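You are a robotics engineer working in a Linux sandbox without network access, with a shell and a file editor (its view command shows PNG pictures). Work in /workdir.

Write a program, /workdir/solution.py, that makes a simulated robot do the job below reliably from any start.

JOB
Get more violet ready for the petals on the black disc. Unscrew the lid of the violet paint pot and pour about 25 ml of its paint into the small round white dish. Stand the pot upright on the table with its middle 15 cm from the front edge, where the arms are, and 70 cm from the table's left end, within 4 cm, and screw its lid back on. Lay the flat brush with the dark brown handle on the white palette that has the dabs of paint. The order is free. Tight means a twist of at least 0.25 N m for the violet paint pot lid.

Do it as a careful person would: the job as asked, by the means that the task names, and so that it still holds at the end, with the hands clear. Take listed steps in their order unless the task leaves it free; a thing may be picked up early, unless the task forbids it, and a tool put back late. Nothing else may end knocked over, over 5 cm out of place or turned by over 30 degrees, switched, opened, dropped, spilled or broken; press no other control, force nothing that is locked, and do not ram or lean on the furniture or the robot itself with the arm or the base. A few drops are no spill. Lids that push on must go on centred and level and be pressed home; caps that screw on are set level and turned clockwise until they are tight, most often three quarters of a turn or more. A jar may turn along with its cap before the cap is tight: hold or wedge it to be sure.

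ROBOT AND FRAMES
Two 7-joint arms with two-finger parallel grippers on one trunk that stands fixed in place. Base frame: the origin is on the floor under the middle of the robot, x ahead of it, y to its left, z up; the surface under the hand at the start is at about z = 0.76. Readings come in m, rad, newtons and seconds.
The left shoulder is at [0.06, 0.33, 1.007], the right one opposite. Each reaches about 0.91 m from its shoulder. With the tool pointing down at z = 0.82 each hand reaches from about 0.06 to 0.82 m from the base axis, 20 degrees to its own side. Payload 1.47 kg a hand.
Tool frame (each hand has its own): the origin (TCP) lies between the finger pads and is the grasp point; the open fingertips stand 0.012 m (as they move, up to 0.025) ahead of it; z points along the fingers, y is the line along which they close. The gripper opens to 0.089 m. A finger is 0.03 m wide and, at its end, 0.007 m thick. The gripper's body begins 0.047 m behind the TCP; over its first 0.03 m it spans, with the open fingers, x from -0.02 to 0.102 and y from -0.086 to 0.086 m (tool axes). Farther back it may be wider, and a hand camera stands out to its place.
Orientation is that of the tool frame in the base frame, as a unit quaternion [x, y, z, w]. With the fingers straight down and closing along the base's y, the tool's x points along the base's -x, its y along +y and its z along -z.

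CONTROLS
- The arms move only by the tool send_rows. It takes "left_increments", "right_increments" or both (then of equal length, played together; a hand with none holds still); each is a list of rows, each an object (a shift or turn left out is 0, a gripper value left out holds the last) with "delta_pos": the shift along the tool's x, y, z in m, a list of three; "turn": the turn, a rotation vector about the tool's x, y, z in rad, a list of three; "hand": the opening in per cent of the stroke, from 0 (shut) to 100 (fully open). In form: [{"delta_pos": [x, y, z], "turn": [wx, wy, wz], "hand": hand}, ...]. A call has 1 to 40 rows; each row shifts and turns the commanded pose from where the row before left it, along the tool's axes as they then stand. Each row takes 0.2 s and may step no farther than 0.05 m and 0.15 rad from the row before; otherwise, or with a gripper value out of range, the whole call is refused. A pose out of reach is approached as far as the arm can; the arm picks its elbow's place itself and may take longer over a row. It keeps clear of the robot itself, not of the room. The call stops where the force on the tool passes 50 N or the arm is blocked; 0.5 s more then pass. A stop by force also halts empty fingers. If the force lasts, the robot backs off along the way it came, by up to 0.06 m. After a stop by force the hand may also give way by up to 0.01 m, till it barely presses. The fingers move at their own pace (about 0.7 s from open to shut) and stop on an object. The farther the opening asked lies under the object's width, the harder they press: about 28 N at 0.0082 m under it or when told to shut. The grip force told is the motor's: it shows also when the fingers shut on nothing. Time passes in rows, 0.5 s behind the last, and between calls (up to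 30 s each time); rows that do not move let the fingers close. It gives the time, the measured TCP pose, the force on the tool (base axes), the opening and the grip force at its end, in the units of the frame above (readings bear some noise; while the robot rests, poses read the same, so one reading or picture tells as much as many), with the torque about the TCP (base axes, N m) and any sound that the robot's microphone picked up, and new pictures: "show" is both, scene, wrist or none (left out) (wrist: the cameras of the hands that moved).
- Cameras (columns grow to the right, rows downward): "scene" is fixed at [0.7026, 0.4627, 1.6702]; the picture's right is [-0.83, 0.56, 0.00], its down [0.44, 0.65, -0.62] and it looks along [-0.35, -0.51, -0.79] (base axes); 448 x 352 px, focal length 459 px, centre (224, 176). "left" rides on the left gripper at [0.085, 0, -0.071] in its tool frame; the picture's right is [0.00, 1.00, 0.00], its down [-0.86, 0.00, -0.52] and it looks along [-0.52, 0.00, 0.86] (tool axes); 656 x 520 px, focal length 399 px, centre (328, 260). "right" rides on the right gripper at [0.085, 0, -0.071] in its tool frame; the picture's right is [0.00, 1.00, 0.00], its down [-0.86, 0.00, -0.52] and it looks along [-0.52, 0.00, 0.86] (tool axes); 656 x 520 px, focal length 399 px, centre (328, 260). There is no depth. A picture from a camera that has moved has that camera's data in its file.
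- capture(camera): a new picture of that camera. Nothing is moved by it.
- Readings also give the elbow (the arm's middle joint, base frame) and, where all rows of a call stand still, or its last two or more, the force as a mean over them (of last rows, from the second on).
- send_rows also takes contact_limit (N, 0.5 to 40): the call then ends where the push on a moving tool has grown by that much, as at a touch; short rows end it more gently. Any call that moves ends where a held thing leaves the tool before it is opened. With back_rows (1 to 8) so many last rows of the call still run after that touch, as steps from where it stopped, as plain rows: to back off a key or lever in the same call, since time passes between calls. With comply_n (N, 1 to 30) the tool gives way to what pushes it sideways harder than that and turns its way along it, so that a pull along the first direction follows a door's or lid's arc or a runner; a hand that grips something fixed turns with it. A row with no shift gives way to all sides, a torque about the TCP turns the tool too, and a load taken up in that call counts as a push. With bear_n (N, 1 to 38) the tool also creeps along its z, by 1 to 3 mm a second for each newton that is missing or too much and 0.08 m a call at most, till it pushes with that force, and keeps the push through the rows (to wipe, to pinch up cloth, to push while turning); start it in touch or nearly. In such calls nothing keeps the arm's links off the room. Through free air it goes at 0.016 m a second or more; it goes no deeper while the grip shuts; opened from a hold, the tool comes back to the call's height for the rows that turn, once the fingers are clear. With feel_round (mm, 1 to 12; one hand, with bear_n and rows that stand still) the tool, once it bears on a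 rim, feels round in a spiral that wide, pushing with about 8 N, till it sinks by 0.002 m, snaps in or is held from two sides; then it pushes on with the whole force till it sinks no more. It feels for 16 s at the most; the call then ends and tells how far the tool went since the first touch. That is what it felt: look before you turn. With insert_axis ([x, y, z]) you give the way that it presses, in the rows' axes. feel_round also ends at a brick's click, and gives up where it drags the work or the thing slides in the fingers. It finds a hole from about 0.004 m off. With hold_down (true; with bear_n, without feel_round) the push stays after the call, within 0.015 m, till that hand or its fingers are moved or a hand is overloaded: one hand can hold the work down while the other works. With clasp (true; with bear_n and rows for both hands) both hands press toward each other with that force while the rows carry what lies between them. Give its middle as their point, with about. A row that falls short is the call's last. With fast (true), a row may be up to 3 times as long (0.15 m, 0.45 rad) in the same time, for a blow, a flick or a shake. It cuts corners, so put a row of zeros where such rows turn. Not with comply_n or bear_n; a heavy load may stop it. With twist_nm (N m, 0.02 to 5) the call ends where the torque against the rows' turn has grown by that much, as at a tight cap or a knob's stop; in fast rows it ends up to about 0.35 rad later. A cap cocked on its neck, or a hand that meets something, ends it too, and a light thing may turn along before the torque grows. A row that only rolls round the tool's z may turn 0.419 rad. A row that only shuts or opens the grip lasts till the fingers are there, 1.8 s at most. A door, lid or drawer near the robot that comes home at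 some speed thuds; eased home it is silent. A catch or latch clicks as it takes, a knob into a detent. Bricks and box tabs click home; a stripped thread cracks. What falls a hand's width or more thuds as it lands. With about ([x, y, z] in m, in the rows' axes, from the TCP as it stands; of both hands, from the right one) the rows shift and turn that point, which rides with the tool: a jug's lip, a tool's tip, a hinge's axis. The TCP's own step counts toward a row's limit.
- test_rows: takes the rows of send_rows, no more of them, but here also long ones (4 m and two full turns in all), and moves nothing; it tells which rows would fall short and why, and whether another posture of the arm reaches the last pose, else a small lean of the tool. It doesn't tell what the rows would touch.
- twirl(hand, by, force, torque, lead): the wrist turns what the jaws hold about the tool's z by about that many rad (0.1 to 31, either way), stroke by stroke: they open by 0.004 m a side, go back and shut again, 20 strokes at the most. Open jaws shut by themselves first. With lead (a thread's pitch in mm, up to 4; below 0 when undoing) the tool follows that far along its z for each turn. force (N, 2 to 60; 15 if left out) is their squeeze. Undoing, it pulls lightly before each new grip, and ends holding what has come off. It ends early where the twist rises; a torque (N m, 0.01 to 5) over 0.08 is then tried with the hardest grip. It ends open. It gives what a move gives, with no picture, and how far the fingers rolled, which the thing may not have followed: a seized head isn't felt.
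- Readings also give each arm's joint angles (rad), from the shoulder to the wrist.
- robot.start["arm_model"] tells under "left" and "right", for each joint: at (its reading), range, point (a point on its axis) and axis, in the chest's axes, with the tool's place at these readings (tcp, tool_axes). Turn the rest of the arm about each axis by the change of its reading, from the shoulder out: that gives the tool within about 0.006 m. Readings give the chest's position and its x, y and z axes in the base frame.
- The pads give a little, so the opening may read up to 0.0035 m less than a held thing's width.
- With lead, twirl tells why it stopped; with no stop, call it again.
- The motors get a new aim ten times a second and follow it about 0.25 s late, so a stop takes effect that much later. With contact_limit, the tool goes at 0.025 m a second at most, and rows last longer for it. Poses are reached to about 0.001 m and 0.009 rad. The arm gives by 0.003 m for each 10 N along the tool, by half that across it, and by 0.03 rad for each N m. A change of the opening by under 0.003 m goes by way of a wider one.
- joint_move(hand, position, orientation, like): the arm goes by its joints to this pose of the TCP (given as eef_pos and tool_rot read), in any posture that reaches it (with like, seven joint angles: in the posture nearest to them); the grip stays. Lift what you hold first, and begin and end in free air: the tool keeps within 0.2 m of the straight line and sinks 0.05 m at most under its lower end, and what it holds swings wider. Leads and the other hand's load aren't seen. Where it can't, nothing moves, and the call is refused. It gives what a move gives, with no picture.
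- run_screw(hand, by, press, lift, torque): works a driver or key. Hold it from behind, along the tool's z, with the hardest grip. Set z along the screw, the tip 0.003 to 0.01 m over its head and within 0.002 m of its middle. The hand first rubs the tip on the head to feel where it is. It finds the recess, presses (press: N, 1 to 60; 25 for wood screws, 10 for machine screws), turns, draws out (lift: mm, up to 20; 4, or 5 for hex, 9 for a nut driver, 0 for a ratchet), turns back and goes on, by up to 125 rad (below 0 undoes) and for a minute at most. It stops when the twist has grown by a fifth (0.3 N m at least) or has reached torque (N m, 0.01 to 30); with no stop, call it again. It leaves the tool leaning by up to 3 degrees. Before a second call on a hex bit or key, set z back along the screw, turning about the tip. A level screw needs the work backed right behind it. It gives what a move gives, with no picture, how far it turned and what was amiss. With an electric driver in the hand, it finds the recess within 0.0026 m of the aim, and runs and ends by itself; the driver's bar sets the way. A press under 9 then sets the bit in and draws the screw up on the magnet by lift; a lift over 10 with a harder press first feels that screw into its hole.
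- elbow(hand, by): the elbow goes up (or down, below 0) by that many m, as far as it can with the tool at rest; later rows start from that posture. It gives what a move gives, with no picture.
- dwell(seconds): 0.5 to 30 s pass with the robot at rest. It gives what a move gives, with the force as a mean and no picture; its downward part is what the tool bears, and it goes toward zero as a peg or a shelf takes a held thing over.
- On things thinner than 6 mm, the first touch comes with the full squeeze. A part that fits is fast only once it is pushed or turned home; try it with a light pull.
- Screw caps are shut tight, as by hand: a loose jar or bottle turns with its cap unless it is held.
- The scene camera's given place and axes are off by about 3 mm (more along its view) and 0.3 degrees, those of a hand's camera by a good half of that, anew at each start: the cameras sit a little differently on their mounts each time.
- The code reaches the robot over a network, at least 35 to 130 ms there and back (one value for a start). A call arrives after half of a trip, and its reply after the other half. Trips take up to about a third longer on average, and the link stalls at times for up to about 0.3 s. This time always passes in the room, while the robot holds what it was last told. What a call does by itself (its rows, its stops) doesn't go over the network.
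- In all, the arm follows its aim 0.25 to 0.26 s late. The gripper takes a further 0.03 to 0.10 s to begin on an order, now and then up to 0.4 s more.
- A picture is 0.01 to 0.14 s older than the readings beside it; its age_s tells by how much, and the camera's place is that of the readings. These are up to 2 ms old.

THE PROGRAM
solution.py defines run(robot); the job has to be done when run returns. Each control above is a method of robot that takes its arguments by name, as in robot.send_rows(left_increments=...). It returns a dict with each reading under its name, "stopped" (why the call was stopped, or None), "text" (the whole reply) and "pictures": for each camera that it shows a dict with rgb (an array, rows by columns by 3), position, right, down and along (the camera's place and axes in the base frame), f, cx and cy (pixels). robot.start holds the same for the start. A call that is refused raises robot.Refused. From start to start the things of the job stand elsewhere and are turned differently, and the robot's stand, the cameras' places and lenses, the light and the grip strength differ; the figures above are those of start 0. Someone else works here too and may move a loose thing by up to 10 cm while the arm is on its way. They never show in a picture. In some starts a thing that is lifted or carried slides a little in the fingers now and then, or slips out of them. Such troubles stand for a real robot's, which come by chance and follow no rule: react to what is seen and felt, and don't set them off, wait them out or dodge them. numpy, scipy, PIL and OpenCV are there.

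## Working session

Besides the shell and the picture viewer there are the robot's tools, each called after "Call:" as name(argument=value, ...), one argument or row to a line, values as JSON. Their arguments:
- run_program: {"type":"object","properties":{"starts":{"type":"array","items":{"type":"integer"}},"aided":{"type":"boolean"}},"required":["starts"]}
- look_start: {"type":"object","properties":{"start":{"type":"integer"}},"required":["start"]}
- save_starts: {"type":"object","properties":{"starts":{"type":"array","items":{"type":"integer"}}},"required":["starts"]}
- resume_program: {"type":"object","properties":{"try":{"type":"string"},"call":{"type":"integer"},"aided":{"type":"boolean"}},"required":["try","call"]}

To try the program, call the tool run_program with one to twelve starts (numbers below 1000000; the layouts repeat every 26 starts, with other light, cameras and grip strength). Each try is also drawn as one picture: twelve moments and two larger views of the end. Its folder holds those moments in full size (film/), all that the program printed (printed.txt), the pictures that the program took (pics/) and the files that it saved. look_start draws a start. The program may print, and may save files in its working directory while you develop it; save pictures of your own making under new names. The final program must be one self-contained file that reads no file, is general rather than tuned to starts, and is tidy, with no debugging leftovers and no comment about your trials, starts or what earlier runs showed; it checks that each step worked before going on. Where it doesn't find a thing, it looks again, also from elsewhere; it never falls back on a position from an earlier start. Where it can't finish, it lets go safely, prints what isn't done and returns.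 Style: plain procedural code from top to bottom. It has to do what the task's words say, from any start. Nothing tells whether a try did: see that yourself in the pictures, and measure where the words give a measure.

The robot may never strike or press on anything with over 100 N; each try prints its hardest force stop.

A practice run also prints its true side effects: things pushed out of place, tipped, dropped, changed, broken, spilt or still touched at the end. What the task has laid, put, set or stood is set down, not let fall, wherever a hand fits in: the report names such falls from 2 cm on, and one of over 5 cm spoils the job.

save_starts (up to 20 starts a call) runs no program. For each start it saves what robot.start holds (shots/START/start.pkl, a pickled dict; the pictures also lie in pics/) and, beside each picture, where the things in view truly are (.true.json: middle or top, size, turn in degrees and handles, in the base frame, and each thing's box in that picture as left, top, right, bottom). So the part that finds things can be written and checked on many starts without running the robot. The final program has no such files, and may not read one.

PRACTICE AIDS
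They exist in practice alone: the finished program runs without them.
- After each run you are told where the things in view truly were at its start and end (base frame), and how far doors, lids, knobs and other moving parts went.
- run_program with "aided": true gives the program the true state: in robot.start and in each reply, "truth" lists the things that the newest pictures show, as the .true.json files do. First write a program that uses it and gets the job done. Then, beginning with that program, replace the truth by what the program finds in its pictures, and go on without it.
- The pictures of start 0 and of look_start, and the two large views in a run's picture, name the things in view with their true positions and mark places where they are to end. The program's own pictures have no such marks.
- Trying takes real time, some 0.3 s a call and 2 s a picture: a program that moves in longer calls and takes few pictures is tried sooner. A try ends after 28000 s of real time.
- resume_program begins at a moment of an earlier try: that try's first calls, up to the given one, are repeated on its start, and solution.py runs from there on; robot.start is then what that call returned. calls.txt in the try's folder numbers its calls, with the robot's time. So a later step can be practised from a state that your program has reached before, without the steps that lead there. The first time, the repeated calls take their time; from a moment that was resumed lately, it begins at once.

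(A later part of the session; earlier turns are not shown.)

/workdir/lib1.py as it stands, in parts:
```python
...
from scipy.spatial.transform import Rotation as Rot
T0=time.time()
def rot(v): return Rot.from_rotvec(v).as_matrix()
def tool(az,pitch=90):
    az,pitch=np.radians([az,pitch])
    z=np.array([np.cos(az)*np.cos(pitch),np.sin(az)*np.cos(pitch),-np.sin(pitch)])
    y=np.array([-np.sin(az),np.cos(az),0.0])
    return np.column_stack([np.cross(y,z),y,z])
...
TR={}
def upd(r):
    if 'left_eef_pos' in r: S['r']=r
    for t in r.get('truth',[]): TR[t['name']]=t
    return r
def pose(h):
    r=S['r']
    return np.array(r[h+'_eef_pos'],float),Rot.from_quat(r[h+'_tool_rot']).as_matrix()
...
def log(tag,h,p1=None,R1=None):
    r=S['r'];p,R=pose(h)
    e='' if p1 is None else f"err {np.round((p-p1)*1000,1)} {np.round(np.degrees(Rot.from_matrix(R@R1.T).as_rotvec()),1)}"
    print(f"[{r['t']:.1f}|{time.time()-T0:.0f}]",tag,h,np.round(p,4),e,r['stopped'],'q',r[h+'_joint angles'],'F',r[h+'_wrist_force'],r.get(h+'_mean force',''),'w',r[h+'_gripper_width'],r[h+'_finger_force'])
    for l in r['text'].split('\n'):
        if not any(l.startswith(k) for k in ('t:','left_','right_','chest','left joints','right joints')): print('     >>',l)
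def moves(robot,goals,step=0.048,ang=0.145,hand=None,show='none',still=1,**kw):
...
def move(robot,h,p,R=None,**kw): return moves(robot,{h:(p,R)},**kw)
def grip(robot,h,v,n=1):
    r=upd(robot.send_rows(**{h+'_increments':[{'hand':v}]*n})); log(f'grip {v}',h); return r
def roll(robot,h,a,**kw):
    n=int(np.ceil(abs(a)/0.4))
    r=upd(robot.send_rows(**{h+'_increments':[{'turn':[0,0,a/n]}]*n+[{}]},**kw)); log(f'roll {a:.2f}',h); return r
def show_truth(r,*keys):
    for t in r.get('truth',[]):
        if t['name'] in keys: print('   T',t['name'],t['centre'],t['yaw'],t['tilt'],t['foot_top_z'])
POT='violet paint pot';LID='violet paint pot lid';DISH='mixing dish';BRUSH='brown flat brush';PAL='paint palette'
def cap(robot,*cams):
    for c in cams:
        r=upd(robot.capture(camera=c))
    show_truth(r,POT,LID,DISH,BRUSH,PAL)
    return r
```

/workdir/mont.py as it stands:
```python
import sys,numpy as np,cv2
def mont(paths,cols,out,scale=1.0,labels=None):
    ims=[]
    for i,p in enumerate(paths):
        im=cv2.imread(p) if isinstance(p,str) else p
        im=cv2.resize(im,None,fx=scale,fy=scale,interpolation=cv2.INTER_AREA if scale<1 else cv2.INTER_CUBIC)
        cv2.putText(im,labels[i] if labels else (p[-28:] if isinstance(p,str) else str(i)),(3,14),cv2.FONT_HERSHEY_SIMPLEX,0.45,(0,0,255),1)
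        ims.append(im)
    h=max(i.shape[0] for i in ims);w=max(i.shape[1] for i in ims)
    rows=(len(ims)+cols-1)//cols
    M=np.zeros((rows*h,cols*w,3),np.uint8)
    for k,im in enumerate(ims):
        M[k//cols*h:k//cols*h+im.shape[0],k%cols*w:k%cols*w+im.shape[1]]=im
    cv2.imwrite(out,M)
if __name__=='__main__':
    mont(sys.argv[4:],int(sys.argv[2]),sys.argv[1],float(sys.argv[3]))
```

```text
[44.8|78] move right [ 0.5943 -0.1474  0.8055] err [ 0.3 -0.4  0.5] [ 0.  -0.1  0.3] None q [0.572, 0.522, -0.288, 1.85, 0.279, 0.785, -3.037] F [-0.1, -0.1, -0.2]  w 0.0085 27.9
[47.0|83] move right [ 0.5945 -0.147   0.7893] err [0.5 0.  9.3] [ 0.  -0.1 -0.4] stopped in row 8 (right hand): the force on the tool changed by as much as was asked; the commanded pose now lies on the row's line, as far along as the tool got q [0.524, 0.546, -0.23, 1.857, 0.257, 0.744, -3.014] F [-0.9, -0.4, 0.4]  w 0.0085 28.0
     >> stopped in row 8 (right hand): the force on the tool changed by as much as was asked; the commanded pose now lies on the row's line, as far along as the tool got
[48.2|85] grip 30 right [ 0.5945 -0.147   0.7892]  None q [0.524, 0.546, -0.23, 1.857, 0.257, 0.744, -3.014] F [-0.1, 0.0, -0.5] [-0.14, -0.11, 0.19] w 0.0264 0.0
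[50.2|88] move right [ 0.5937 -0.1481  0.95  ] err [-0.3 -1.1  0. ] [0. 0. 0.] None q [0.515, 0.319, -0.237, 1.696, 0.141, 1.119, -2.932] F [-0.3, 0.6, -0.2]  w 0.0264 0.1
   T brown flat brush [0.594, -0.146, 0.766] -179.0 0 [0.761, 0.771]
   T paint palette [0.595, -0.147, 0.765] -89.0 0 [0.76, 0.771]

start 10: the program ran to its end; ended at 51 s after 24 calls; force stops 0; side effects: none; picture: runs/006_start10/film.png
truly, at the start (base frame, m): violet paint pot middle [0.47, 0.15, 0.795], turned -90.0 degrees; mixing dish middle [0.418, -0.219, 0.774], turned -70.0 degrees; craft table top [0.638, -0.05, 0.76], turned -90.0 degrees; brown flat brush middle [0.74, -0.092, 0.765], turned 121.0 degrees; paint palette middle [0.644, -0.247, 0.765], turned -89.0 degrees; violet paint pot lid middle [0.47, 0.15, 0.827], turned -90.0 degrees; turntable plate middle [0.65, 0.28, 0.801], turned to -0.0 degrees (shut 0.0, open 360.0); painting turntable middle [0.65, 0.28, 0.776], turned -90.0 degrees; yellow wide brush middle [0.61, 0.409, 0.765], turned 3.0 degrees; half-painted disc middle [0.696, -0.069, 0.761], turned 12.0 degrees; brown flat brush bristles middle [0.695, -0.018, 0.766], turned to 0.2 degrees (shut 0.0, open 65.0); bouquet disc middle [0.74, 0.085, 0.761], turned -90.0 degrees; paint rag middle [0.587, -0.466, 0.761], its own corners [[0.506, -0.399, 0.761], [0.525, -0.546, 0.763], [0.667, -0.532, 0.767], [0.654, -0.386, 0.762]], 100% lying open
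truly, at the end (base frame, m): violet paint pot middle [0.407, 0.029, 0.795], turned -90.0 degrees; mixing dish middle [0.418, -0.219, 0.774], turned -70.0 degrees; craft table top [0.638, -0.05, 0.76], turned -90.0 degrees; brown flat brush middle [0.644, -0.245, 0.766], turned -179.0 degrees; paint palette middle [0.644, -0.247, 0.765], turned -89.0 degrees; brown flat brush bristles middle [0.558, -0.247, 0.767], turned to 0.2 degrees (shut 0.0, open 65.0); rinse jar middle [0.72, -0.415, 0.805], turned -90.0 degrees; half-painted disc middle [0.696, -0.069, 0.761], turned 12.0 degrees; blue round brush bristles middle [0.859, -0.254, 0.764], turned to 0.3 degrees (shut 0.0, open 65.0); blue round brush middle [0.855, -0.169, 0.764], turned -87.0 degrees; paint rag middle [0.587, -0.466, 0.761], its own corners [[0.506, -0.399, 0.761], [0.525, -0.546, 0.763], [0.667, -0.532, 0.767], [0.654, -0.386, 0.762]], 100% lying open; blue paint pot lid middle [0.941, -0.19, 0.827], turned -100.0 degrees; blue paint pot middle [0.941, -0.19, 0.795], turned -100.0 degrees; black paint pot lid middle [0.965, -0.265, 0.827], turned -93.0 degrees; red paint pot lid middle [0.953, -0.115, 0.827], turned -77.0 degrees; brush pot middle [0.88, -0.47, 0.807], turned -90.0 degrees
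truly, parts that move: turntable plate turns from 0 (shut) to 360 (open) degrees: -0 at the start, -0 to -0 on the way, -0 at the end; brown flat brush bristles turns from 0 (shut) to 65 (open) degrees: 0.2 at the start, 0.2 to 0.2 on the way, 0.2 at the end; lamp head turns from -20 (shut) to 50 (open) degrees: 14 at the start, 14 to 14 on the way, 14 at the end; yellow wide brush bristles turns from 0 (shut) to 65 (open) degrees: 0.3 at the start, 0.3 to 0.3 on the way, 0.3 at the end; blue round brush bristles turns from 0 (shut) to 65 (open) degrees: 0.3 at the start, 0.3 to 0.3 on the way, 0.3 at the end
[0.698, 1.054, -0.878, 0.85, 0.756, 1.401, -2.037] F [-0.4, 0.5, -0.9]  w 0.0526 0.1
   T brown flat brush [0.74, -0.092, 0.765] 121.0 0 [0.76, 0.77]
[35.7|64] move right [ 0.7355 -0.0933  0.8278] err [ 0.3  0.4 -0.3] [-0.2  0.1  0. ] None q [0.717, 1.161, -0.867, 0.915, 0.822, 1.269, -2.07] F [0.3, 0.2, 0.0]  w 0.0228 0.0
   T brown flat brush [0.74, -0.092, 0.765] 121.0 0 [0.76, 0.77]
[38.3|66] move right [ 0.7378 -0.0928  0.7883] err [-0.4 -0.2  0. ] [-0.1 -0.1  0. ] None q [0.709, 1.211, -0.833, 0.922, 0.831, 1.201, -2.075] F [0.0, 0.4, -1.1]  w 0.0228 0.0
[39.3|68] grip 0 right [ 0.7379 -0.0927  0.7885]  None q [0.698, 1.215, -0.827, 0.908, 0.831, 1.211, -2.073] F [0.1, 1.1, 0.0] [-0.01, -0.01, 0.07] w 0.0089 28.1
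[40.9|72] move right [ 0.7335 -0.0948  0.8382] err [-1.  -0.9  0.1] [ 0.3 -0.3  0. ] None q [0.723, 1.119, -0.841, 0.951, 0.789, 1.255, -2.072] F [-0.6, -0.4, -0.2]  w 0.0089 28.2
   T brown flat brush [0.735, -0.094, 0.815] 121.0 1 [0.81, 0.82]
   T paint palette [0.644, -0.247, 0.765] -89.0 0 [0.76, 0.771]
[43.9|79] move right [ 0.6439 -0.2462  0.8407] err [-0.1  0.8  0.7] [-0.1  0.1 -0.2] None q [0.045, 0.52, 0.087, 1.716, 0.038, 0.887, -3.061] F [-0.5, 0.2, 0.3]  w 0.0089 27.9
   T brown flat brush [0.644, -0.244, 0.817] -179.0 2 [0.812, 0.822]
   T paint palette [0.644, -0.247, 0.765] -89.0 0 [0.76, 0.771]
[45.4|82] move right [ 0.6442 -0.2476  0.8049] err [ 0.2 -0.6 -0.1] [-0.1  0.1 -0.2] None q [0.042, 0.579, 0.089, 1.735, 0.033, 0.808, -3.063] F [-1.1, -0.2, -0.5]  w 0.0089 27.9
[47.5|86] move right [ 0.6445 -0.2467  0.7896] err [0.5 0.3 9.6] [-0.1  0.1  0.3] stopped in row 8 (right hand): the force on the tool changed by as much as was asked; the commanded pose now lies on the row's line, as far along as the tool got q [-0.079, 0.618, 0.229, 1.74, -0.084, 0.778, -2.997] F [-0.6, 0.3, 0.5]  w 0.0089 27.6
     >> stopped in row 8 (right hand): the force on the tool changed by as much as was asked; the commanded pose now lies on the row's line, as far along as the tool got
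[48.5|87] grip 30 right [ 0.6444 -0.2467  0.7895]  None q [-0.079, 0.618, 0.229, 1.74, -0.084, 0.778, -2.997] F [0.1, -0.2, 0.7] [0.0, 0.24, 0.37] w 0.0262 0.1
[50.6|91] move right [ 0.6431 -0.2473  0.9497] err [-0.9 -0.3 -0.3] [-0.2 -0.2  0.2] None q [-0.113, 0.407, 0.279, 1.581, -0.044, 1.14, -3.004] F [-1.2, -0.6, 0.7]  w 0.0262 0.1
   T brown flat brush [0.644, -0.245, 0.766] -179.0 0 [0.761, 0.771]
   T paint palette [0.644, -0.247, 0.765] -89.0 0 [0.76, 0.771]

start 11: the program ran to its end; ended at 51 s after 24 calls; force stops 0; side effects: none; picture: runs/006_start11/film.png
truly, at the start (base frame, m): violet paint pot middle [0.42, 0.2, 0.795], turned -90.0 degrees; mixing dish middle [0.348, -0.247, 0.774], turned 99.0 degrees; craft table top [0.588, 0.0, 0.76], turned -90.0 degrees; brown flat brush middle [0.69, -0.042, 0.765], turned 121.0 degrees; paint palette middle [0.594, -0.197, 0.765], turned -89.0 degrees; violet paint pot lid middle [0.42, 0.2, 0.827], turned -90.0 degrees; turntable plate middle [0.6, 0.33, 0.801], turned to -0.0 degrees (shut 0.0, open 360.0); painting turntable middle [0.6, 0.33, 0.776], turned -90.0 degrees; brown flat brush bristles middle [0.645, 0.032, 0.766], turned to 0.2 degrees (shut 0.0, open 65.0); bouquet disc middle [0.69, 0.135, 0.761], turned -90.0 degrees; half-painted disc middle [0.646, -0.019, 0.761], turned 12.0 degrees; yellow wide brush middle [0.56, 0.459, 0.765], turned 3.0 degrees
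truly, at the end (base frame, m): violet paint pot middle [0.359, 0.08, 0.795], turned -90.0 degrees; mixing dish middle [0.348, -0.247, 0.774], turned 99.0 degrees; craft table top [0.588, 0.0, 0.76], turned -90.0 degrees; brown flat brush middle [0.592, -0.196, 0.766], turned -179.0 degrees; paint palette middle [0.594, -0.197, 0.765], turned -89.0 degrees; brown flat brush bristles middle [0.506, -0.198, 0.767], turned to 0.2 degrees (shut 0.0, open 65.0); rinse jar middle [0.67, -0.365, 0.805], turned -90.0 degrees; half-painted disc middle [0.646, -0.019, 0.76], turned 12.0 degrees; blue round brush bristles middle [0.809, -0.204, 0.764], turned to 0.3 degrees (shut 0.0, open 65.0); blue round brush middle [0.805, -0.119, 0.764], turned -87.0 degrees; paint rag middle [0.537, -0.416, 0.761], its own corners [[0.456, -0.349, 0.761], [0.475, -0.496, 0.763], [0.617, -0.482, 0.767], [0.604, -0.336, 0.762]], 100% lying open; blue paint pot lid middle [0.891, -0.14, 0.827], turned -100.0 degrees; blue paint pot middle [0.891, -0.14, 0.795], turned -100.0 degrees; black paint pot lid middle [0.915, -0.215, 0.827], turned -93.0 degrees; violet paint pot lid middle [0.359, 0.08, 0.827], turned -90.0 degrees; red paint pot lid middle [0.903, -0.065, 0.827], turned -77.0 degrees
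truly, parts that move: turntable plate turns from 0 (shut) to 360 (open) degrees: -0 at the start, -0 to -0 on the way, -0 at the end; brown flat brush bristles turns from 0 (shut) to 65 (open) degrees: 0.2 at the start, 0.2 to 0.2 on the way, 0.2 at the end; blue round brush bristles turns from 0 (shut) to 65 (open) degrees: 0.3 at the start, 0.3 to 0.3 on the way, 0.3 at the end; yellow wide brush bristles turns from 0 (shut) to 65 (open) degrees: 0.3 at the start, 0.3 to 0.3 on the way, 0.3 at the end
0.1 0.1 0.1] None q [0.607, 0.96, -0.417, 0.826, 0.344, 1.408, -1.812] F [0.4, -0.5, 1.2]  w 0.0527 0.1
   T brown flat brush [0.69, -0.042, 0.765] 121.0 0 [0.76, 0.77]
[35.5|65] move right [ 0.6883 -0.0407  0.8273] err [-1.7  1.3  0.3] [0.1 0.1 0.1] None q [0.66, 1.002, -0.443, 0.993, 0.398, 1.222, -1.847] F [-0.1, -0.4, 0.1]  w 0.0229 0.1
   T brown flat brush [0.69, -0.042, 0.765] 121.0 0 [0.76, 0.77]
[38.2|68] move right [ 0.691  -0.0428  0.7883] err [ 1.  -0.8  1.3] [0.1 0.1 0.1] None q [0.648, 1.054, -0.421, 1.009, 0.401, 1.15, -1.855] F [-0.2, 0.7, -0.1]  w 0.0229 0.0
[39.3|70] grip 0 right [ 0.6903 -0.0429  0.7879]  None q [0.653, 1.051, -0.424, 1.018, 0.4, 1.143, -1.847] F [1.0, 0.4, 0.5] [0.04, 0.11, 0.09] w 0.0089 28.1
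[40.9|73] move right [ 0.6925 -0.0414  0.8361] err [ 2.5  0.6 -0.9] [0.2 0.3 0.2] None q [0.632, 1.011, -0.417, 0.941, 0.375, 1.255, -1.838] F [0.6, 0.0, 0.1]  w 0.0089 28.0
   T brown flat brush [0.692, -0.04, 0.814] 121.0 1 [0.808, 0.82]
   T paint palette [0.594, -0.197, 0.765] -89.0 0 [0.76, 0.771]
[44.0|78] move right [ 0.592  -0.1983  0.8416] err [-2.  -1.3  1.6] [-0.2 -0.2 -0.3] None q [0.599, 0.431, -0.391, 1.887, 0.208, 0.86, -3.051] F [1.0, 0.0, 0.8]  w 0.0089 28.4
   T brown flat brush [0.591, -0.198, 0.819] -179.0 1 [0.814, 0.824]
   T paint palette [0.594, -0.197, 0.765] -89.0 0 [0.76, 0.771]
[45.4|80] move right [ 0.5946 -0.1953  0.8037] err [ 0.6  1.7 -1.3] [0.1 0.1 0.1] None q [0.527, 0.501, -0.307, 1.888, 0.209, 0.785, -3.058] F [-0.1, 0.0, -0.4]  w 0.0089 27.9
[47.6|83] move right [ 0.5937 -0.1964  0.7886] err [-0.3  0.6  8.6] [0.1 0.1 0.1] stopped in row 7 (right hand): the force on the tool changed by as much as was asked; the commanded pose now lies on the row's line, as far along as the tool got q [0.414, 0.511, -0.183, 1.902, 0.136, 0.74, -3.011] F [-0.1, 0.9, 0.0]  w 0.0089 28.2
     >> stopped in row 7 (right hand): the force on the tool changed by as much as was asked; the commanded pose now lies on the row's line, as far along as the tool got
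[48.7|85] grip 30 right [ 0.5937 -0.1964  0.7886]  None q [0.414, 0.511, -0.183, 1.902, 0.136, 0.74, -3.011] F [-0.4, -0.2, 0.4] [-0.1, 0.15, 0.15] w 0.0264 0.0
[50.7|88] move right [ 0.5943 -0.1976  0.9521] err [ 0.3 -0.6  2.1] [-0.1 -0.3  0.1] None q [0.403, 0.279, -0.18, 1.737, 0.051, 1.126, -2.953] F [0.3, 1.0, -0.9]  w 0.0264 0.0
   T brown flat brush [0.592, -0.196, 0.766] -179.0 0 [0.761, 0.771]
   T paint palette [0.594, -0.197, 0.765] -89.0 0 [0.76, 0.771]

start 12: the program ran to its end; ended at 49 s after 24 calls; force stops 0; side effects: none; picture: runs/006_start12/film.png
truly, at the start (base frame, m): violet paint pot middle [0.42, 0.15, 0.795], turned -90.0 degrees; mixing dish middle [0.565, 0.106, 0.774], turned -36.0 degrees; craft table top [0.588, -0.05, 0.76], turned -90.0 degrees; brown flat brush middle [0.69, -0.092, 0.765], turned 121.0 degrees; paint palette middle [0.594, -0.247, 0.765], turned -89.0 degrees; violet paint pot lid middle [0.42, 0.15, 0.827], turned -90.0 degrees; turntable plate middle [0.6, 0.28, 0.801], turned to -0.0 degrees (shut 0.0, open 360.0); painting turntable middle [0.6, 0.28, 0.776], turned -90.0 degrees; yellow wide brush middle [0.56, 0.409, 0.765], turned 3.0 degrees; bouquet disc middle [0.69, 0.085, 0.761], turned -90.0 degrees; brown flat brush bristles middle [0.645, -0.018, 0.766], turned to 0.2 degrees (shut 0.0, open 65.0); yellow wide brush bristles middle [0.653, 0.414, 0.766], turned to 0.3 degrees (shut 0.0, open 65.0); half-painted disc middle [0.646, -0.069, 0.761], turned 12.0 degrees
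truly, at the end (base frame, m): violet paint pot middle [0.359, 0.03, 0.795], turned -90.0 degrees; mixing dish middle [0.565, 0.106, 0.774], turned -36.0 degrees; craft table top [0.588, -0.05, 0.76], turned -90.0 degrees; brown flat brush middle [0.594, -0.247, 0.766], turned -179.0 degrees; paint palette middle [0.594, -0.247, 0.765], turned -89.0 degrees; brown flat brush bristles middle [0.508, -0.249, 0.767], turned to 0.2 degrees (shut 0.0, open 65.0); rinse jar middle [0.67, -0.415, 0.805], turned -90.0 degrees; half-painted disc middle [0.646, -0.069, 0.761], turned 12.0 degrees; blue round brush bristles middle [0.809, -0.254, 0.764], turned to 0.3 degrees (shut 0.0, open 65.0); blue round brush middle [0.805, -0.169, 0.764], turned -87.0 degrees; paint rag middle [0.537, -0.466, 0.761], its own corners [[0.456, -0.399, 0.761], [0.475, -0.546, 0.763], [0.617, -0.532, 0.767], [0.604, -0.386, 0.762]], 100% lying open; blue paint pot lid middle [0.891, -0.19, 0.827], turned -100.0 degrees; blue paint pot middle [0.891, -0.19, 0.795], turned -100.0 degrees; black paint pot lid middle [0.915, -0.265, 0.827], turned -93.0 degrees; red paint pot lid middle [0.903, -0.115, 0.827], turned -77.0 degrees; brush pot middle [0.83, -0.47, 0.807], turned -90.0 degrees
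truly, parts that move: turntable plate turns from 0 (shut) to 360 (open) degrees: -0 at the start, -0 to -0 on the way, -0 at the end; brown flat brush bristles turns from 0 (shut) to 65 (open) degrees: 0.2 at the start, 0.2 to 0.2 on the way, 0.2 at the end; yellow wide brush bristles turns from 0 (shut) to 65 (open) degrees: 0.3 at the start, 0.3 to 0.3 on the way, 0.3 at the end; lamp head turns from -20 (shut) to 50 (open) degrees: 14 at the start, 14 to 14 on the way, 14 at the end; blue round brush bristles turns from 0 (shut) to 65 (open) degrees: 0.3 at the start, 0.3 to 0.3 on the way, 0.3 at the end
.1] None q [0.724, 0.906, -0.698, 1.026, 0.541, 1.375, -1.984] F [-0.2, 0.1, -0.1]  w 0.0526 0.1
   T brown flat brush [0.69, -0.092, 0.765] 121.0 0 [0.76, 0.77]
[34.8|57] move right [ 0.6909 -0.0925  0.8262] err [ 0.9 -0.5 -0.8] [-0.1  0.1  0.1] None q [0.75, 0.988, -0.689, 1.138, 0.602, 1.211, -2.026] F [-0.2, 0.5, 0.0]  w 0.0229 0.1
   T brown flat brush [0.69, -0.092, 0.765] 121.0 0 [0.76, 0.77]
[37.3|60] move right [ 0.6893 -0.0918  0.7868] err [-0.7  0.2 -0.2] [-0.1  0.1  0.1] None q [0.747, 1.03, -0.656, 1.171, 0.614, 1.133, -2.035] F [0.2, 0.5, 0.3]  w 0.0229 0.1
[38.3|62] grip 0 right [ 0.6893 -0.0919  0.7868]  None q [0.747, 1.03, -0.656, 1.171, 0.614, 1.133, -2.035] F [0.5, 1.0, 1.2] [0.12, -0.2, 0.15] w 0.0085 27.4
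[39.9|65] move right [ 0.6904 -0.0916  0.8373] err [0.4 0.4 0.3] [-0.1  0.1  0.1] None q [0.738, 0.965, -0.665, 1.131, 0.569, 1.223, -2.011] F [-0.1, 1.0, -0.2]  w 0.0085 27.9
   T brown flat brush [0.691, -0.092, 0.816] 121.0 0 [0.811, 0.821]
   T paint palette [0.594, -0.247, 0.765] -89.0 0 [0.76, 0.771]
[42.9|72] move right [ 0.5935 -0.247   0.8393] err [-0.5  0.  -0.7] [0.2 0.  0.1] None q [0.288, 0.387, -0.147, 1.925, 0.08, 0.834, -3.063] F [0.0, -0.3, 0.0]  w 0.0085 28.3
   T brown flat brush [0.594, -0.247, 0.818] -179.0 1 [0.813, 0.823]
   T paint palette [0.594, -0.247, 0.765] -89.0 0 [0.76, 0.771]
[44.2|74] move right [ 0.594  -0.2468  0.8047] err [ 0.   0.2 -0.3] [ 0.2 -0.5 -0.4] None q [0.281, 0.445, -0.136, 1.953, 0.089, 0.74, -3.06] F [-0.7, 0.2, 0.2]  w 0.0085 28.0
[46.4|78] move right [ 0.5944 -0.2476  0.7878] err [ 0.4 -0.6  7.8] [-0.1 -0.1  0.1] stopped in row 8 (right hand): the force on the tool changed by as much as was asked; the commanded pose now lies on the row's line, as far along as the tool got q [0.274, 0.482, -0.127, 1.95, 0.086, 0.714, -3.065] F [0.1, 0.5, 0.3]  w 0.0085 28.4
     >> stopped in row 8 (right hand): the force on the tool changed by as much as was asked; the commanded pose now lies on the row's line, as far along as the tool got
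[47.4|79] grip 30 right [ 0.5944 -0.2475  0.7877]  None q [0.274, 0.483, -0.127, 1.95, 0.086, 0.714, -3.065] F [-0.1, -0.3, 0.4] [0.24, 0.16, -0.1] w 0.0264 0.1
[49.4|83] move right [ 0.5945 -0.2475  0.9502] err [ 0.5 -0.5  0.2] [0.2 0.  0.1] None q [0.255, 0.251, -0.115, 1.777, 0.037, 1.115, -3.033] F [-0.1, 0.2, -0.1]  w 0.0264 0.1
   T brown flat brush [0.594, -0.247, 0.766] -179.0 0 [0.761, 0.771]
   T paint palette [0.594, -0.247, 0.765] -89.0 0 [0.76, 0.771]
```

```bash
cd /workdir; sed -n 1,200p runs/006_start7/printed.txt | grep -n -E "left|pot" | sed -E 's/q \[[^]]*\]//' | cut -c1-190 | head -30; for s in 0 2 3 4 5 6 7 8 9 10 11 12; do echo $s $(grep -E "T violet paint pot \[" runs/006_start$s/printed.txt | cut -c22- | cut -d' ' -f2-6 | uniq | tr '\n' '|'); done; grep -h ">>" runs/006_*/printed.txt | sed -E 's/row [0-9]+/row/' | cut -c1-150 | sort | uniq -c
```

```text
1:   T violet paint pot [0.42, 0.25, 0.795] -90.0 0 [0.76, 0.83]
5:   T violet paint pot lid [0.42, 0.25, 0.827] -90.0 0 [0.82, 0.833]
6:[3.8|6] move left [0.3297 0.6212 1.1496] err [-0.3  1.2 -0.4] [-0.3 -0.  -0. ] None  F [-0.6, -0.6, 0.0]  w 0.0888 0.1
8:[7.6|11] move left [0.3416 0.1991 1.1477] err [ 1.6 -0.9 -2.3] [ 0.4  0.1 -0.2] None  F [-0.5, -0.2, -0.3]  w 0.0888 0.1
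10:   T violet paint pot [0.42, 0.25, 0.795] -90.0 0 [0.76, 0.83]
14:   T violet paint pot lid [0.42, 0.25, 0.827] -90.0 0 [0.82, 0.833]
15:[10.0|15] move left [0.4182 0.2492 0.9204] err [-1.8 -0.8  0.4] [-0.   0.1  0.2] None  F [-0.1, -0.6, 0.8]  w 0.0888 0.0
16:   T violet paint pot [0.42, 0.25, 0.795] -90.0 0 [0.76, 0.83]
17:[11.1|18] move left [0.4199 0.2507 0.8747] err [-0.1  0.7 -0.3] [-0.2  0.   0.2] None  F [-0.2, 0.4, 0.5]  w 0.0888 0.0
18:   T violet paint pot [0.42, 0.25, 0.795] -90.0 0 [0.76, 0.83]
19:[12.5|19] move left [0.4209 0.2486 0.8411] err [ 0.9 -1.4  1.1] [ 0.2 -0.2 -0.3] None  F [0.2, 0.4, 0.5]  w 0.0667 0.1
20:[14.2|22] grip 0 left [0.4209 0.2485 0.8414]  None  F [0.1, -1.2, 0.4] [0.24, 0.01, 0.31] w 0.0437 27.6
21:[16.4|27] move left [0.4195 0.2517 0.9544] err [-0.5  1.7 -0.6] [-0.3 -0.2  0.2] None  F [1.0, -0.2, -1.0]  w 0.0437 27.8
22:   T violet paint pot [0.419, 0.251, 0.908] -90.0 1 [0.873, 0.943]
23:[17.8|30] move left [0.4075 0.2806 0.9553] err [-0.5  0.6  0.3] [ 0.1  0.2 -0.3] None  F [0.5, 0.2, -1.3]  w 0.0437 27.8
24:[20.5|36] move left [0.3597 0.1283 0.9553] err [ 1.7 -1.7  0.3] [-0.1 -0.2  0.2] None  F [-0.1, 0.4, -0.7]  w 0.0437 27.4
25:   T violet paint pot [0.359, 0.128, 0.909] -90.0 1 [0.874, 0.944]
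26:[22.5|40] move left [0.3579 0.1305 0.8604] err [-0.1  0.5  0.4] [ 0.2  0.  -0.2] None  F [-0.3, -0.1, -1.5]  w 0.0437 27.7
27:[24.8|44] move left [0.3579 0.1299 0.8417] err [-0.1 -0.1  9.7] [-0.2  0.2  0.3] stopped in row 9 (left hand): the force on the tool changed by as much as was asked; the commanded pose no
28:     >> stopped in row 9 (left hand): the force on the tool changed by as much as was asked; the commanded pose now lies on the row's line, as far along as the tool got
29:[25.9|45] grip 80 left [0.3579 0.1299 0.8416]  None  F [-0.6, 0.1, -0.5] [0.23, 0.01, -0.35] w 0.0713 0.1
30:[27.5|49] move left [0.3574 0.1306 0.9493] err [-0.6  0.6 -0.7] [ 0.2  0.1 -0.3] None  F [-0.3, 0.3, 0.0]  w 0.0716 0.1
31:   T violet paint pot [0.356, 0.152, 0.795] -90.0 0 [0.76, 0.83]
32:[29.9|51] move left [0.3609 0.3012 1.0987] err [ 0.9  1.2 -1.3] [-0.1 -0.1  0.1] None  F [-0.3, -0.7, -0.2]  w 0.0716 0.1
0 [0.42, 0.25, 0.795] -90.0 0|[0.42, 0.249, 0.911] -91.0 0|[0.36, 0.131, 0.911] -90.0 0|[0.358, 0.13, 0.795] -90.0 0|
2 [0.47, 0.15, 0.795] -90.0 0|[0.469, 0.151, 0.91] -90.0 0|[0.408, 0.03, 0.911] -90.0 0|[0.407, 0.03, 0.795] -90.0 0|
3 [0.42, 0.15, 0.795] -90.0 0|[0.418, 0.149, 0.91] -90.0 0|[0.357, 0.029, 0.91] -90.0 0|[0.358, 0.03, 0.795] -89.0 0|
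4 [0.42, 0.2, 0.795] -90.0 0|[0.421, 0.199, 0.91] -90.0 0|[0.359, 0.079, 0.909] -90.0 0|[0.358, 0.08, 0.795] -90.0 0|
5 [0.47, 0.2, 0.795] -90.0 0|[0.472, 0.201, 0.91] -90.0 0|[0.409, 0.079, 0.911] -90.0 0|[0.411, 0.081, 0.795] -90.0 0|
6 [0.42, 0.2, 0.795] -90.0 0|[0.42, 0.199, 0.911] -90.0 1|[0.359, 0.08, 0.91] -90.0 0|[0.359, 0.082, 0.795] -90.0 0|
7 [0.42, 0.25, 0.795] -90.0 0|[0.419, 0.251, 0.908] -90.0 1|[0.359, 0.128, 0.909] -90.0 1|[0.356, 0.152, 0.795] -90.0 0|
8 [0.42, 0.15, 0.795] -90.0 0|[0.418, 0.149, 0.909] -89.0 0|[0.357, 0.029, 0.908] -90.0 0|[0.357, 0.029, 0.795] -89.0 0|
9 [0.42, 0.25, 0.795] -90.0 0|[0.42, 0.25, 0.91] -90.0 1|[0.358, 0.13, 0.911] -90.0 0|[0.358, 0.129, 0.795] -90.0 0|
10 [0.47, 0.15, 0.795] -90.0 0|[0.47, 0.15, 0.912] -91.0 0|[0.407, 0.03, 0.911] -90.0 0|[0.407, 0.029, 0.795] -90.0 0|
11 [0.42, 0.2, 0.795] -90.0 0|[0.42, 0.202, 0.912] -90.0 0|[0.358, 0.08, 0.913] -90.0 0|[0.359, 0.08, 0.795] -90.0 0|
12 [0.42, 0.15, 0.795] -90.0 0|[0.42, 0.149, 0.911] -90.0 0|[0.358, 0.031, 0.909] -90.0 0|[0.359, 0.03, 0.795] -90.0 0|
     12      >> stopped in row (left hand): the force on the tool changed by as much as was asked; the commanded pose now lies on the row's line, as far along
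     12      >> stopped in row (right hand): the force on the tool changed by as much as was asked; the commanded pose now lies on the row's line, as far alon
```

```bash
cd /workdir; ls runs/006_start7/pics | grep png | tr '\n' ' '; ls runs/006_start7/film; python3 mont.py v/a.png 4 0.7 $(ls runs/006_start7/pics/*.png | tail -n +4)
```

```text
000_left.png 000_right.png 000_scene.png 001_left.png 001_right.png 002_left.png 002_right.png 004_left.png 005_left.png 009_left.png 011_left.png 017_left.png 019_right.png 021_right.png 024_right.png 026_right.png 031_right.png 00_0s.png
01_8s.png
02_14s.png
03_14s.png
04_21s.png
05_26s.png
06_33s.png
07_39s.png
08_45s.png
09_45s.png
10_50s.png
11_50s.png
```

View /workdir/v/a.png

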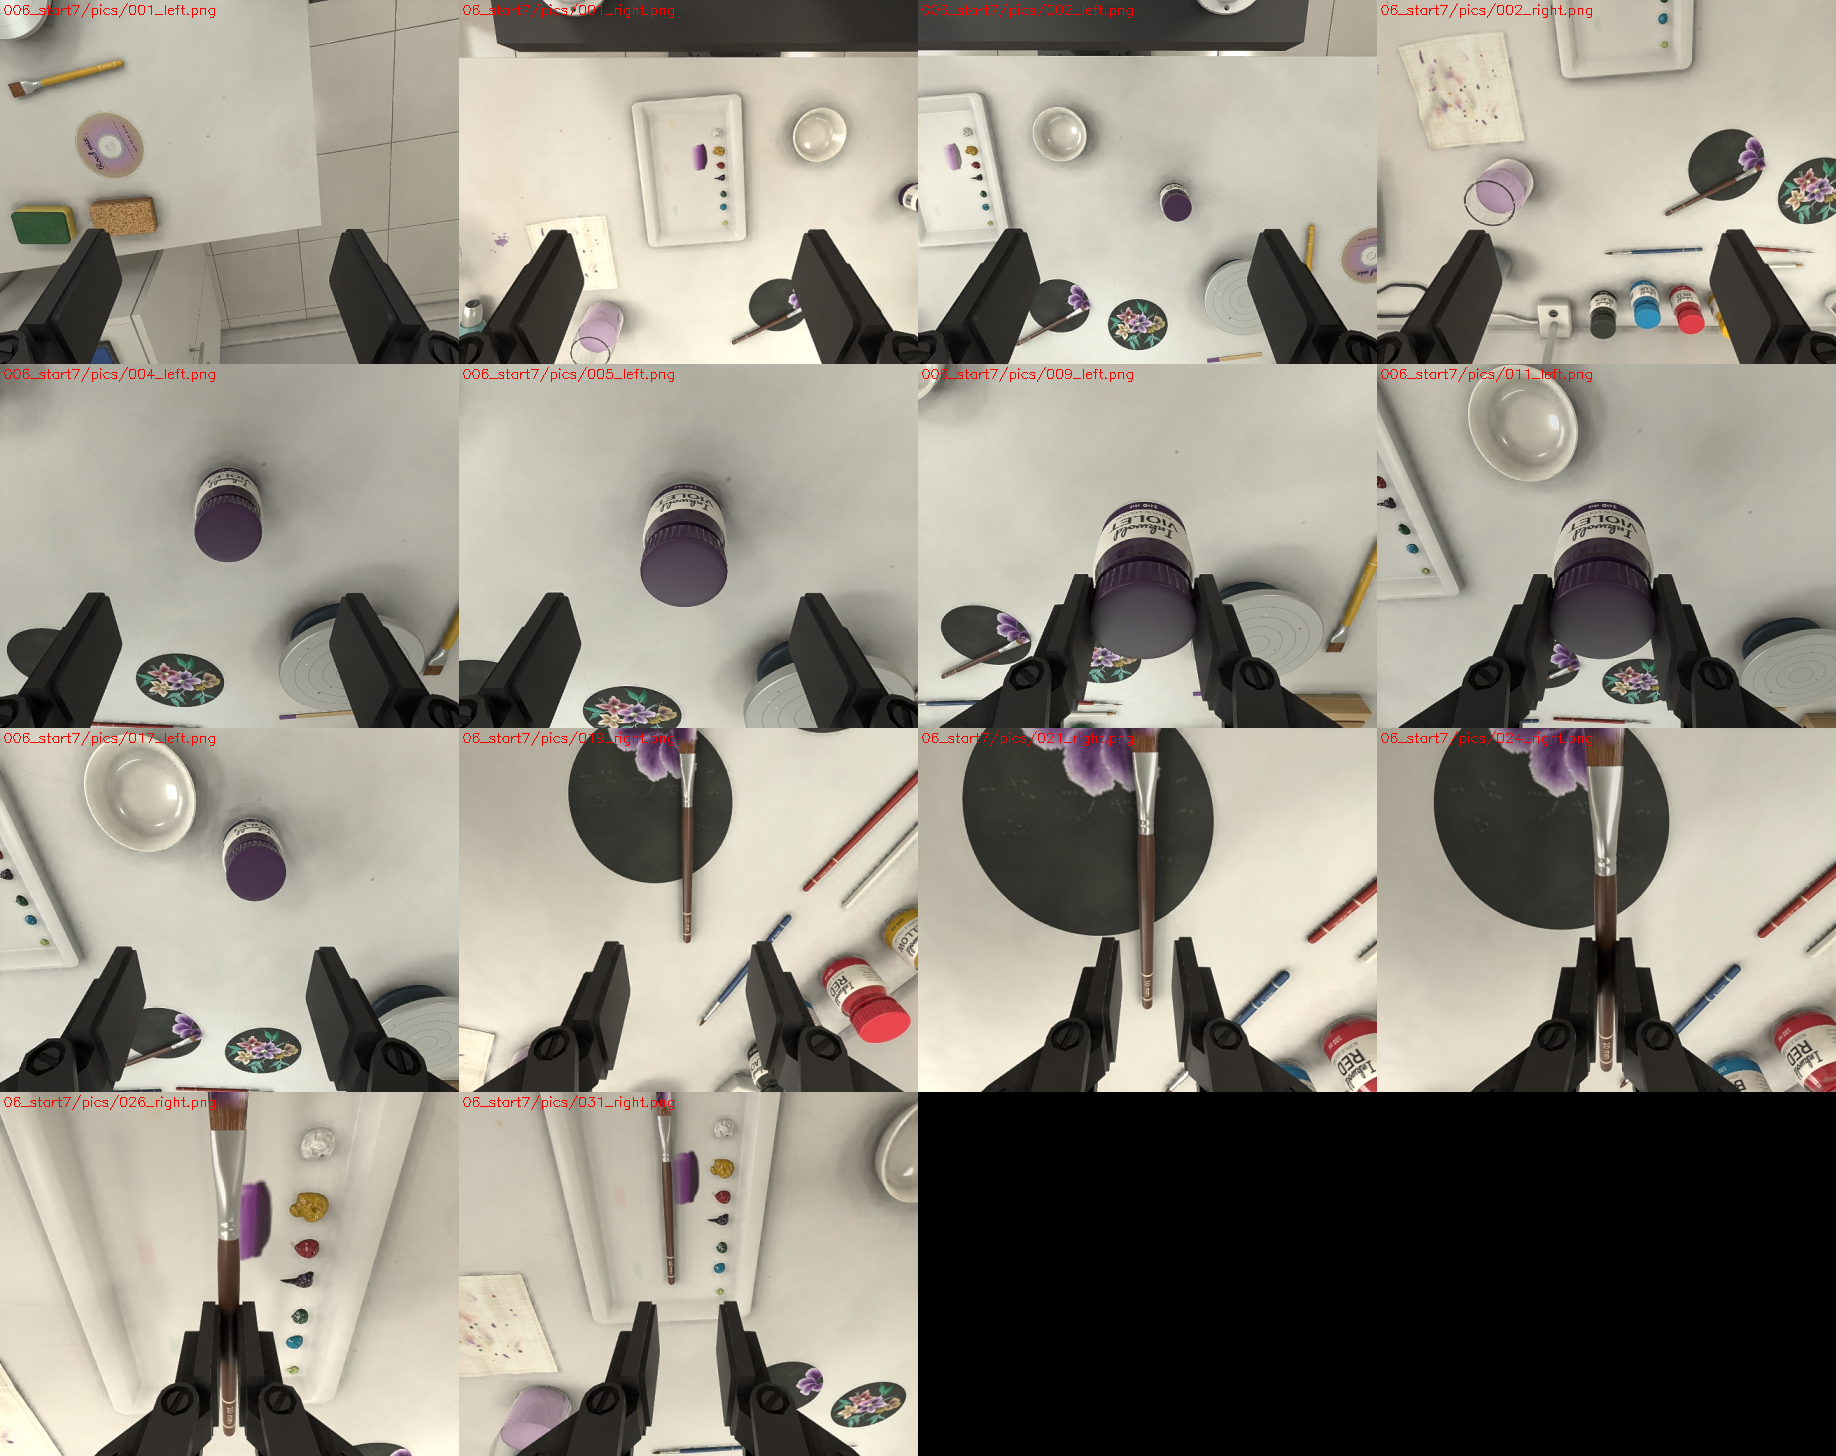

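```bash
cd /workdir; python3 - <<'E'
s=open('lib1.py').read()
s=s.replace("T0=time.time()\n","T0=time.time()\nimport builtins\nLOG=open('log.txt','w',buffering=1)\ndef print(*a): builtins.print(*a,file=LOG)\n")
open('lib1.py','w').write(s)
E
cat > exp.py <<'E'
def weigh(robot,s=10):
    r=upd(robot.dwell(seconds=s)); print(f"[{r['t']:.1f}|{time.time()-T0:.0f}]  weigh",s,'R',r['right_mean force'],'L',r['left_mean force'])
def look(robot,h,D,dist,az,pitch,tag):
    R=tool(az,pitch)
    d=np.array([-0.22,0,0.975]); d/=np.linalg.norm(d)
    cam=D-dist*(R@d)
    r=move(robot,h,cam-R@[0.085,0,-0.071],R,show='wrist',still=3); print('   PIC',tag)
def run(robot):
    upd(robot.start)
    moves(robot,{'left':([0.34,0.20,1.15],tool(0,108)),'right':([0.36,-0.15,1.10],tool(0,100))},show='wrist')
    P=np.array(TR[POT]['centre']); D=np.array(TR[DISH]['centre'])
    final={-100:69,173:66,76:72,31:69}[int(TR[DISH]['yaw'])]
    # probe
    for xy in [D[:2]+[0,0.09],D[:2]]:
        move(robot,'right',[*xy,0.83],tool(0),hand=0)
        move(robot,'right',[*xy,0.797],tool(0),step=0.02,still=3)
        move(robot,'right',[*xy,0.78],tool(0),step=0.0015,contact_limit=3)
        weigh(robot,2); log('touch','right')
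        move(robot,'right',[*xy,0.83],tool(0))
    move(robot,'right',[0.40,-0.15,1.05],tool(0,90),hand=100)
    roll(robot,'right',np.radians(270))
    moves(robot,{'right':([0.42,0.02,0.95],tool(90,0)),'left':([P[0],P[1],0.92],tool(0))},show='wrist')
    P=np.array(TR[POT]['centre'])
    move(robot,'left',[P[0],P[1],0.840],tool(0),hand=75,step=0.025,still=3)
    grip(robot,'left',0)
    move(robot,'left',[P[0],P[1],0.955],tool(0),step=0.03)
    move(robot,'left',[0.42,0.13,0.955],tool(0),step=0.03,still=3)
    for i in range(4): weigh(robot,30)
    move(robot,'right',[0.42,0.03,0.902],tool(90,0),show='wrist')
    move(robot,'right',[0.42,0.13,0.902],tool(90,0),step=0.03,still=3)
    grip(robot,'right',0)
    weigh(robot,2)
    r=upd(robot.twirl(hand='left',by=-12,force=40,lead=-3)); log('twirl','left')
    weigh(robot,2)
    pl,Rl=pose('left'); pr,Rr=pose('right')
    r=move(robot,'left',pl+[0,0,0.04],Rl,step=0.02,show='wrist'); show_truth(r,POT,LID)
    weigh(robot,5)
    def at(th,z):
        R=tool(90,th)
        return np.array([D[0],D[1]-0.005,z])-R@np.array([-0.044,0,0.019]),R
    moves(robot,{'right':at(0,0.946),'left':([0.40,0.13,1.03],tool(-90,90))},step=0.03)
    move(robot,'left',[D[0],D[1]+0.075,0.97],tool(-90,80),show='wrist')
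    for th,z in [(25,0.895),(48,0.84)]:
        r=move(robot,'right',*at(th,z),step=0.02,ang=0.1,still=0)
    r=move(robot,'right',*at(final,0.818),step=0.02,ang=0.04,still=0)
    for i in range(6):
        cap(robot,'left')
        weigh(robot,1.5)
    cap(robot,'left')
    for th,z in [(45,0.845),(25,0.895),(0,0.946)]:
        move(robot,'right',*at(th,z),step=0.03,ang=0.14,still=0)
    cap(robot,'left')
    move(robot,'left',pl+[0,0,0.06],Rl)
    r=move(robot,'right',pr,Rr,step=0.03,still=3,show='wrist')
    r=move(robot,'left',pl+[0,0,0.04],Rl,step=0.02,show='wrist',still=3); show_truth(r,POT,LID)
    r=move(robot,'left',pl+[0,0,0.006],Rl,step=0.02,still=3)
    r=move(robot,'left',pl+[0,0,-0.012],Rl,step=0.002,contact_limit=4)
    weigh(robot,1); cap(robot,'left')
    r=upd(robot.twirl(hand='left',by=12,force=30,torque=0.4,lead=3)); log('twirl','left')
    cap(robot,'left')
    p,R=pose('left')
    move(robot,'left',[pr[0],pr[1],0.955],R,step=0.01,still=3)
    grip(robot,'left',0)
    grip(robot,'right',100)
    move(robot,'right',[0.42,0.03,0.902],tool(90,0),show='wrist')
    for i in range(4): weigh(robot,30)
    move(robot,'right',[0.42,-0.1,1.05],tool(90,90))
    move(robot,'left',[0.42,0.13,0.86],R,step=0.025)
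    move(robot,'left',[0.42,0.13,0.832],R,step=0.004,contact_limit=3)
    grip(robot,'left',80)
    r=move(robot,'left',[0.42,0.13,0.95],R,show='wrist'); show_truth(r,POT,LID)
    move(robot,'left',[0.36,0.35,1.1],R)
    D=np.array([D[0],D[1],0.775])
    for dist,az,pitch in [(0.2,90,103),(0.2,90,60),(0.2,150,60),(0.2,90,135)]:
        look(robot,'right',D,dist,az,pitch,(dist,az,pitch))
E
cat lib1.py exp.py > solution.py
```

```text
(no output)
```

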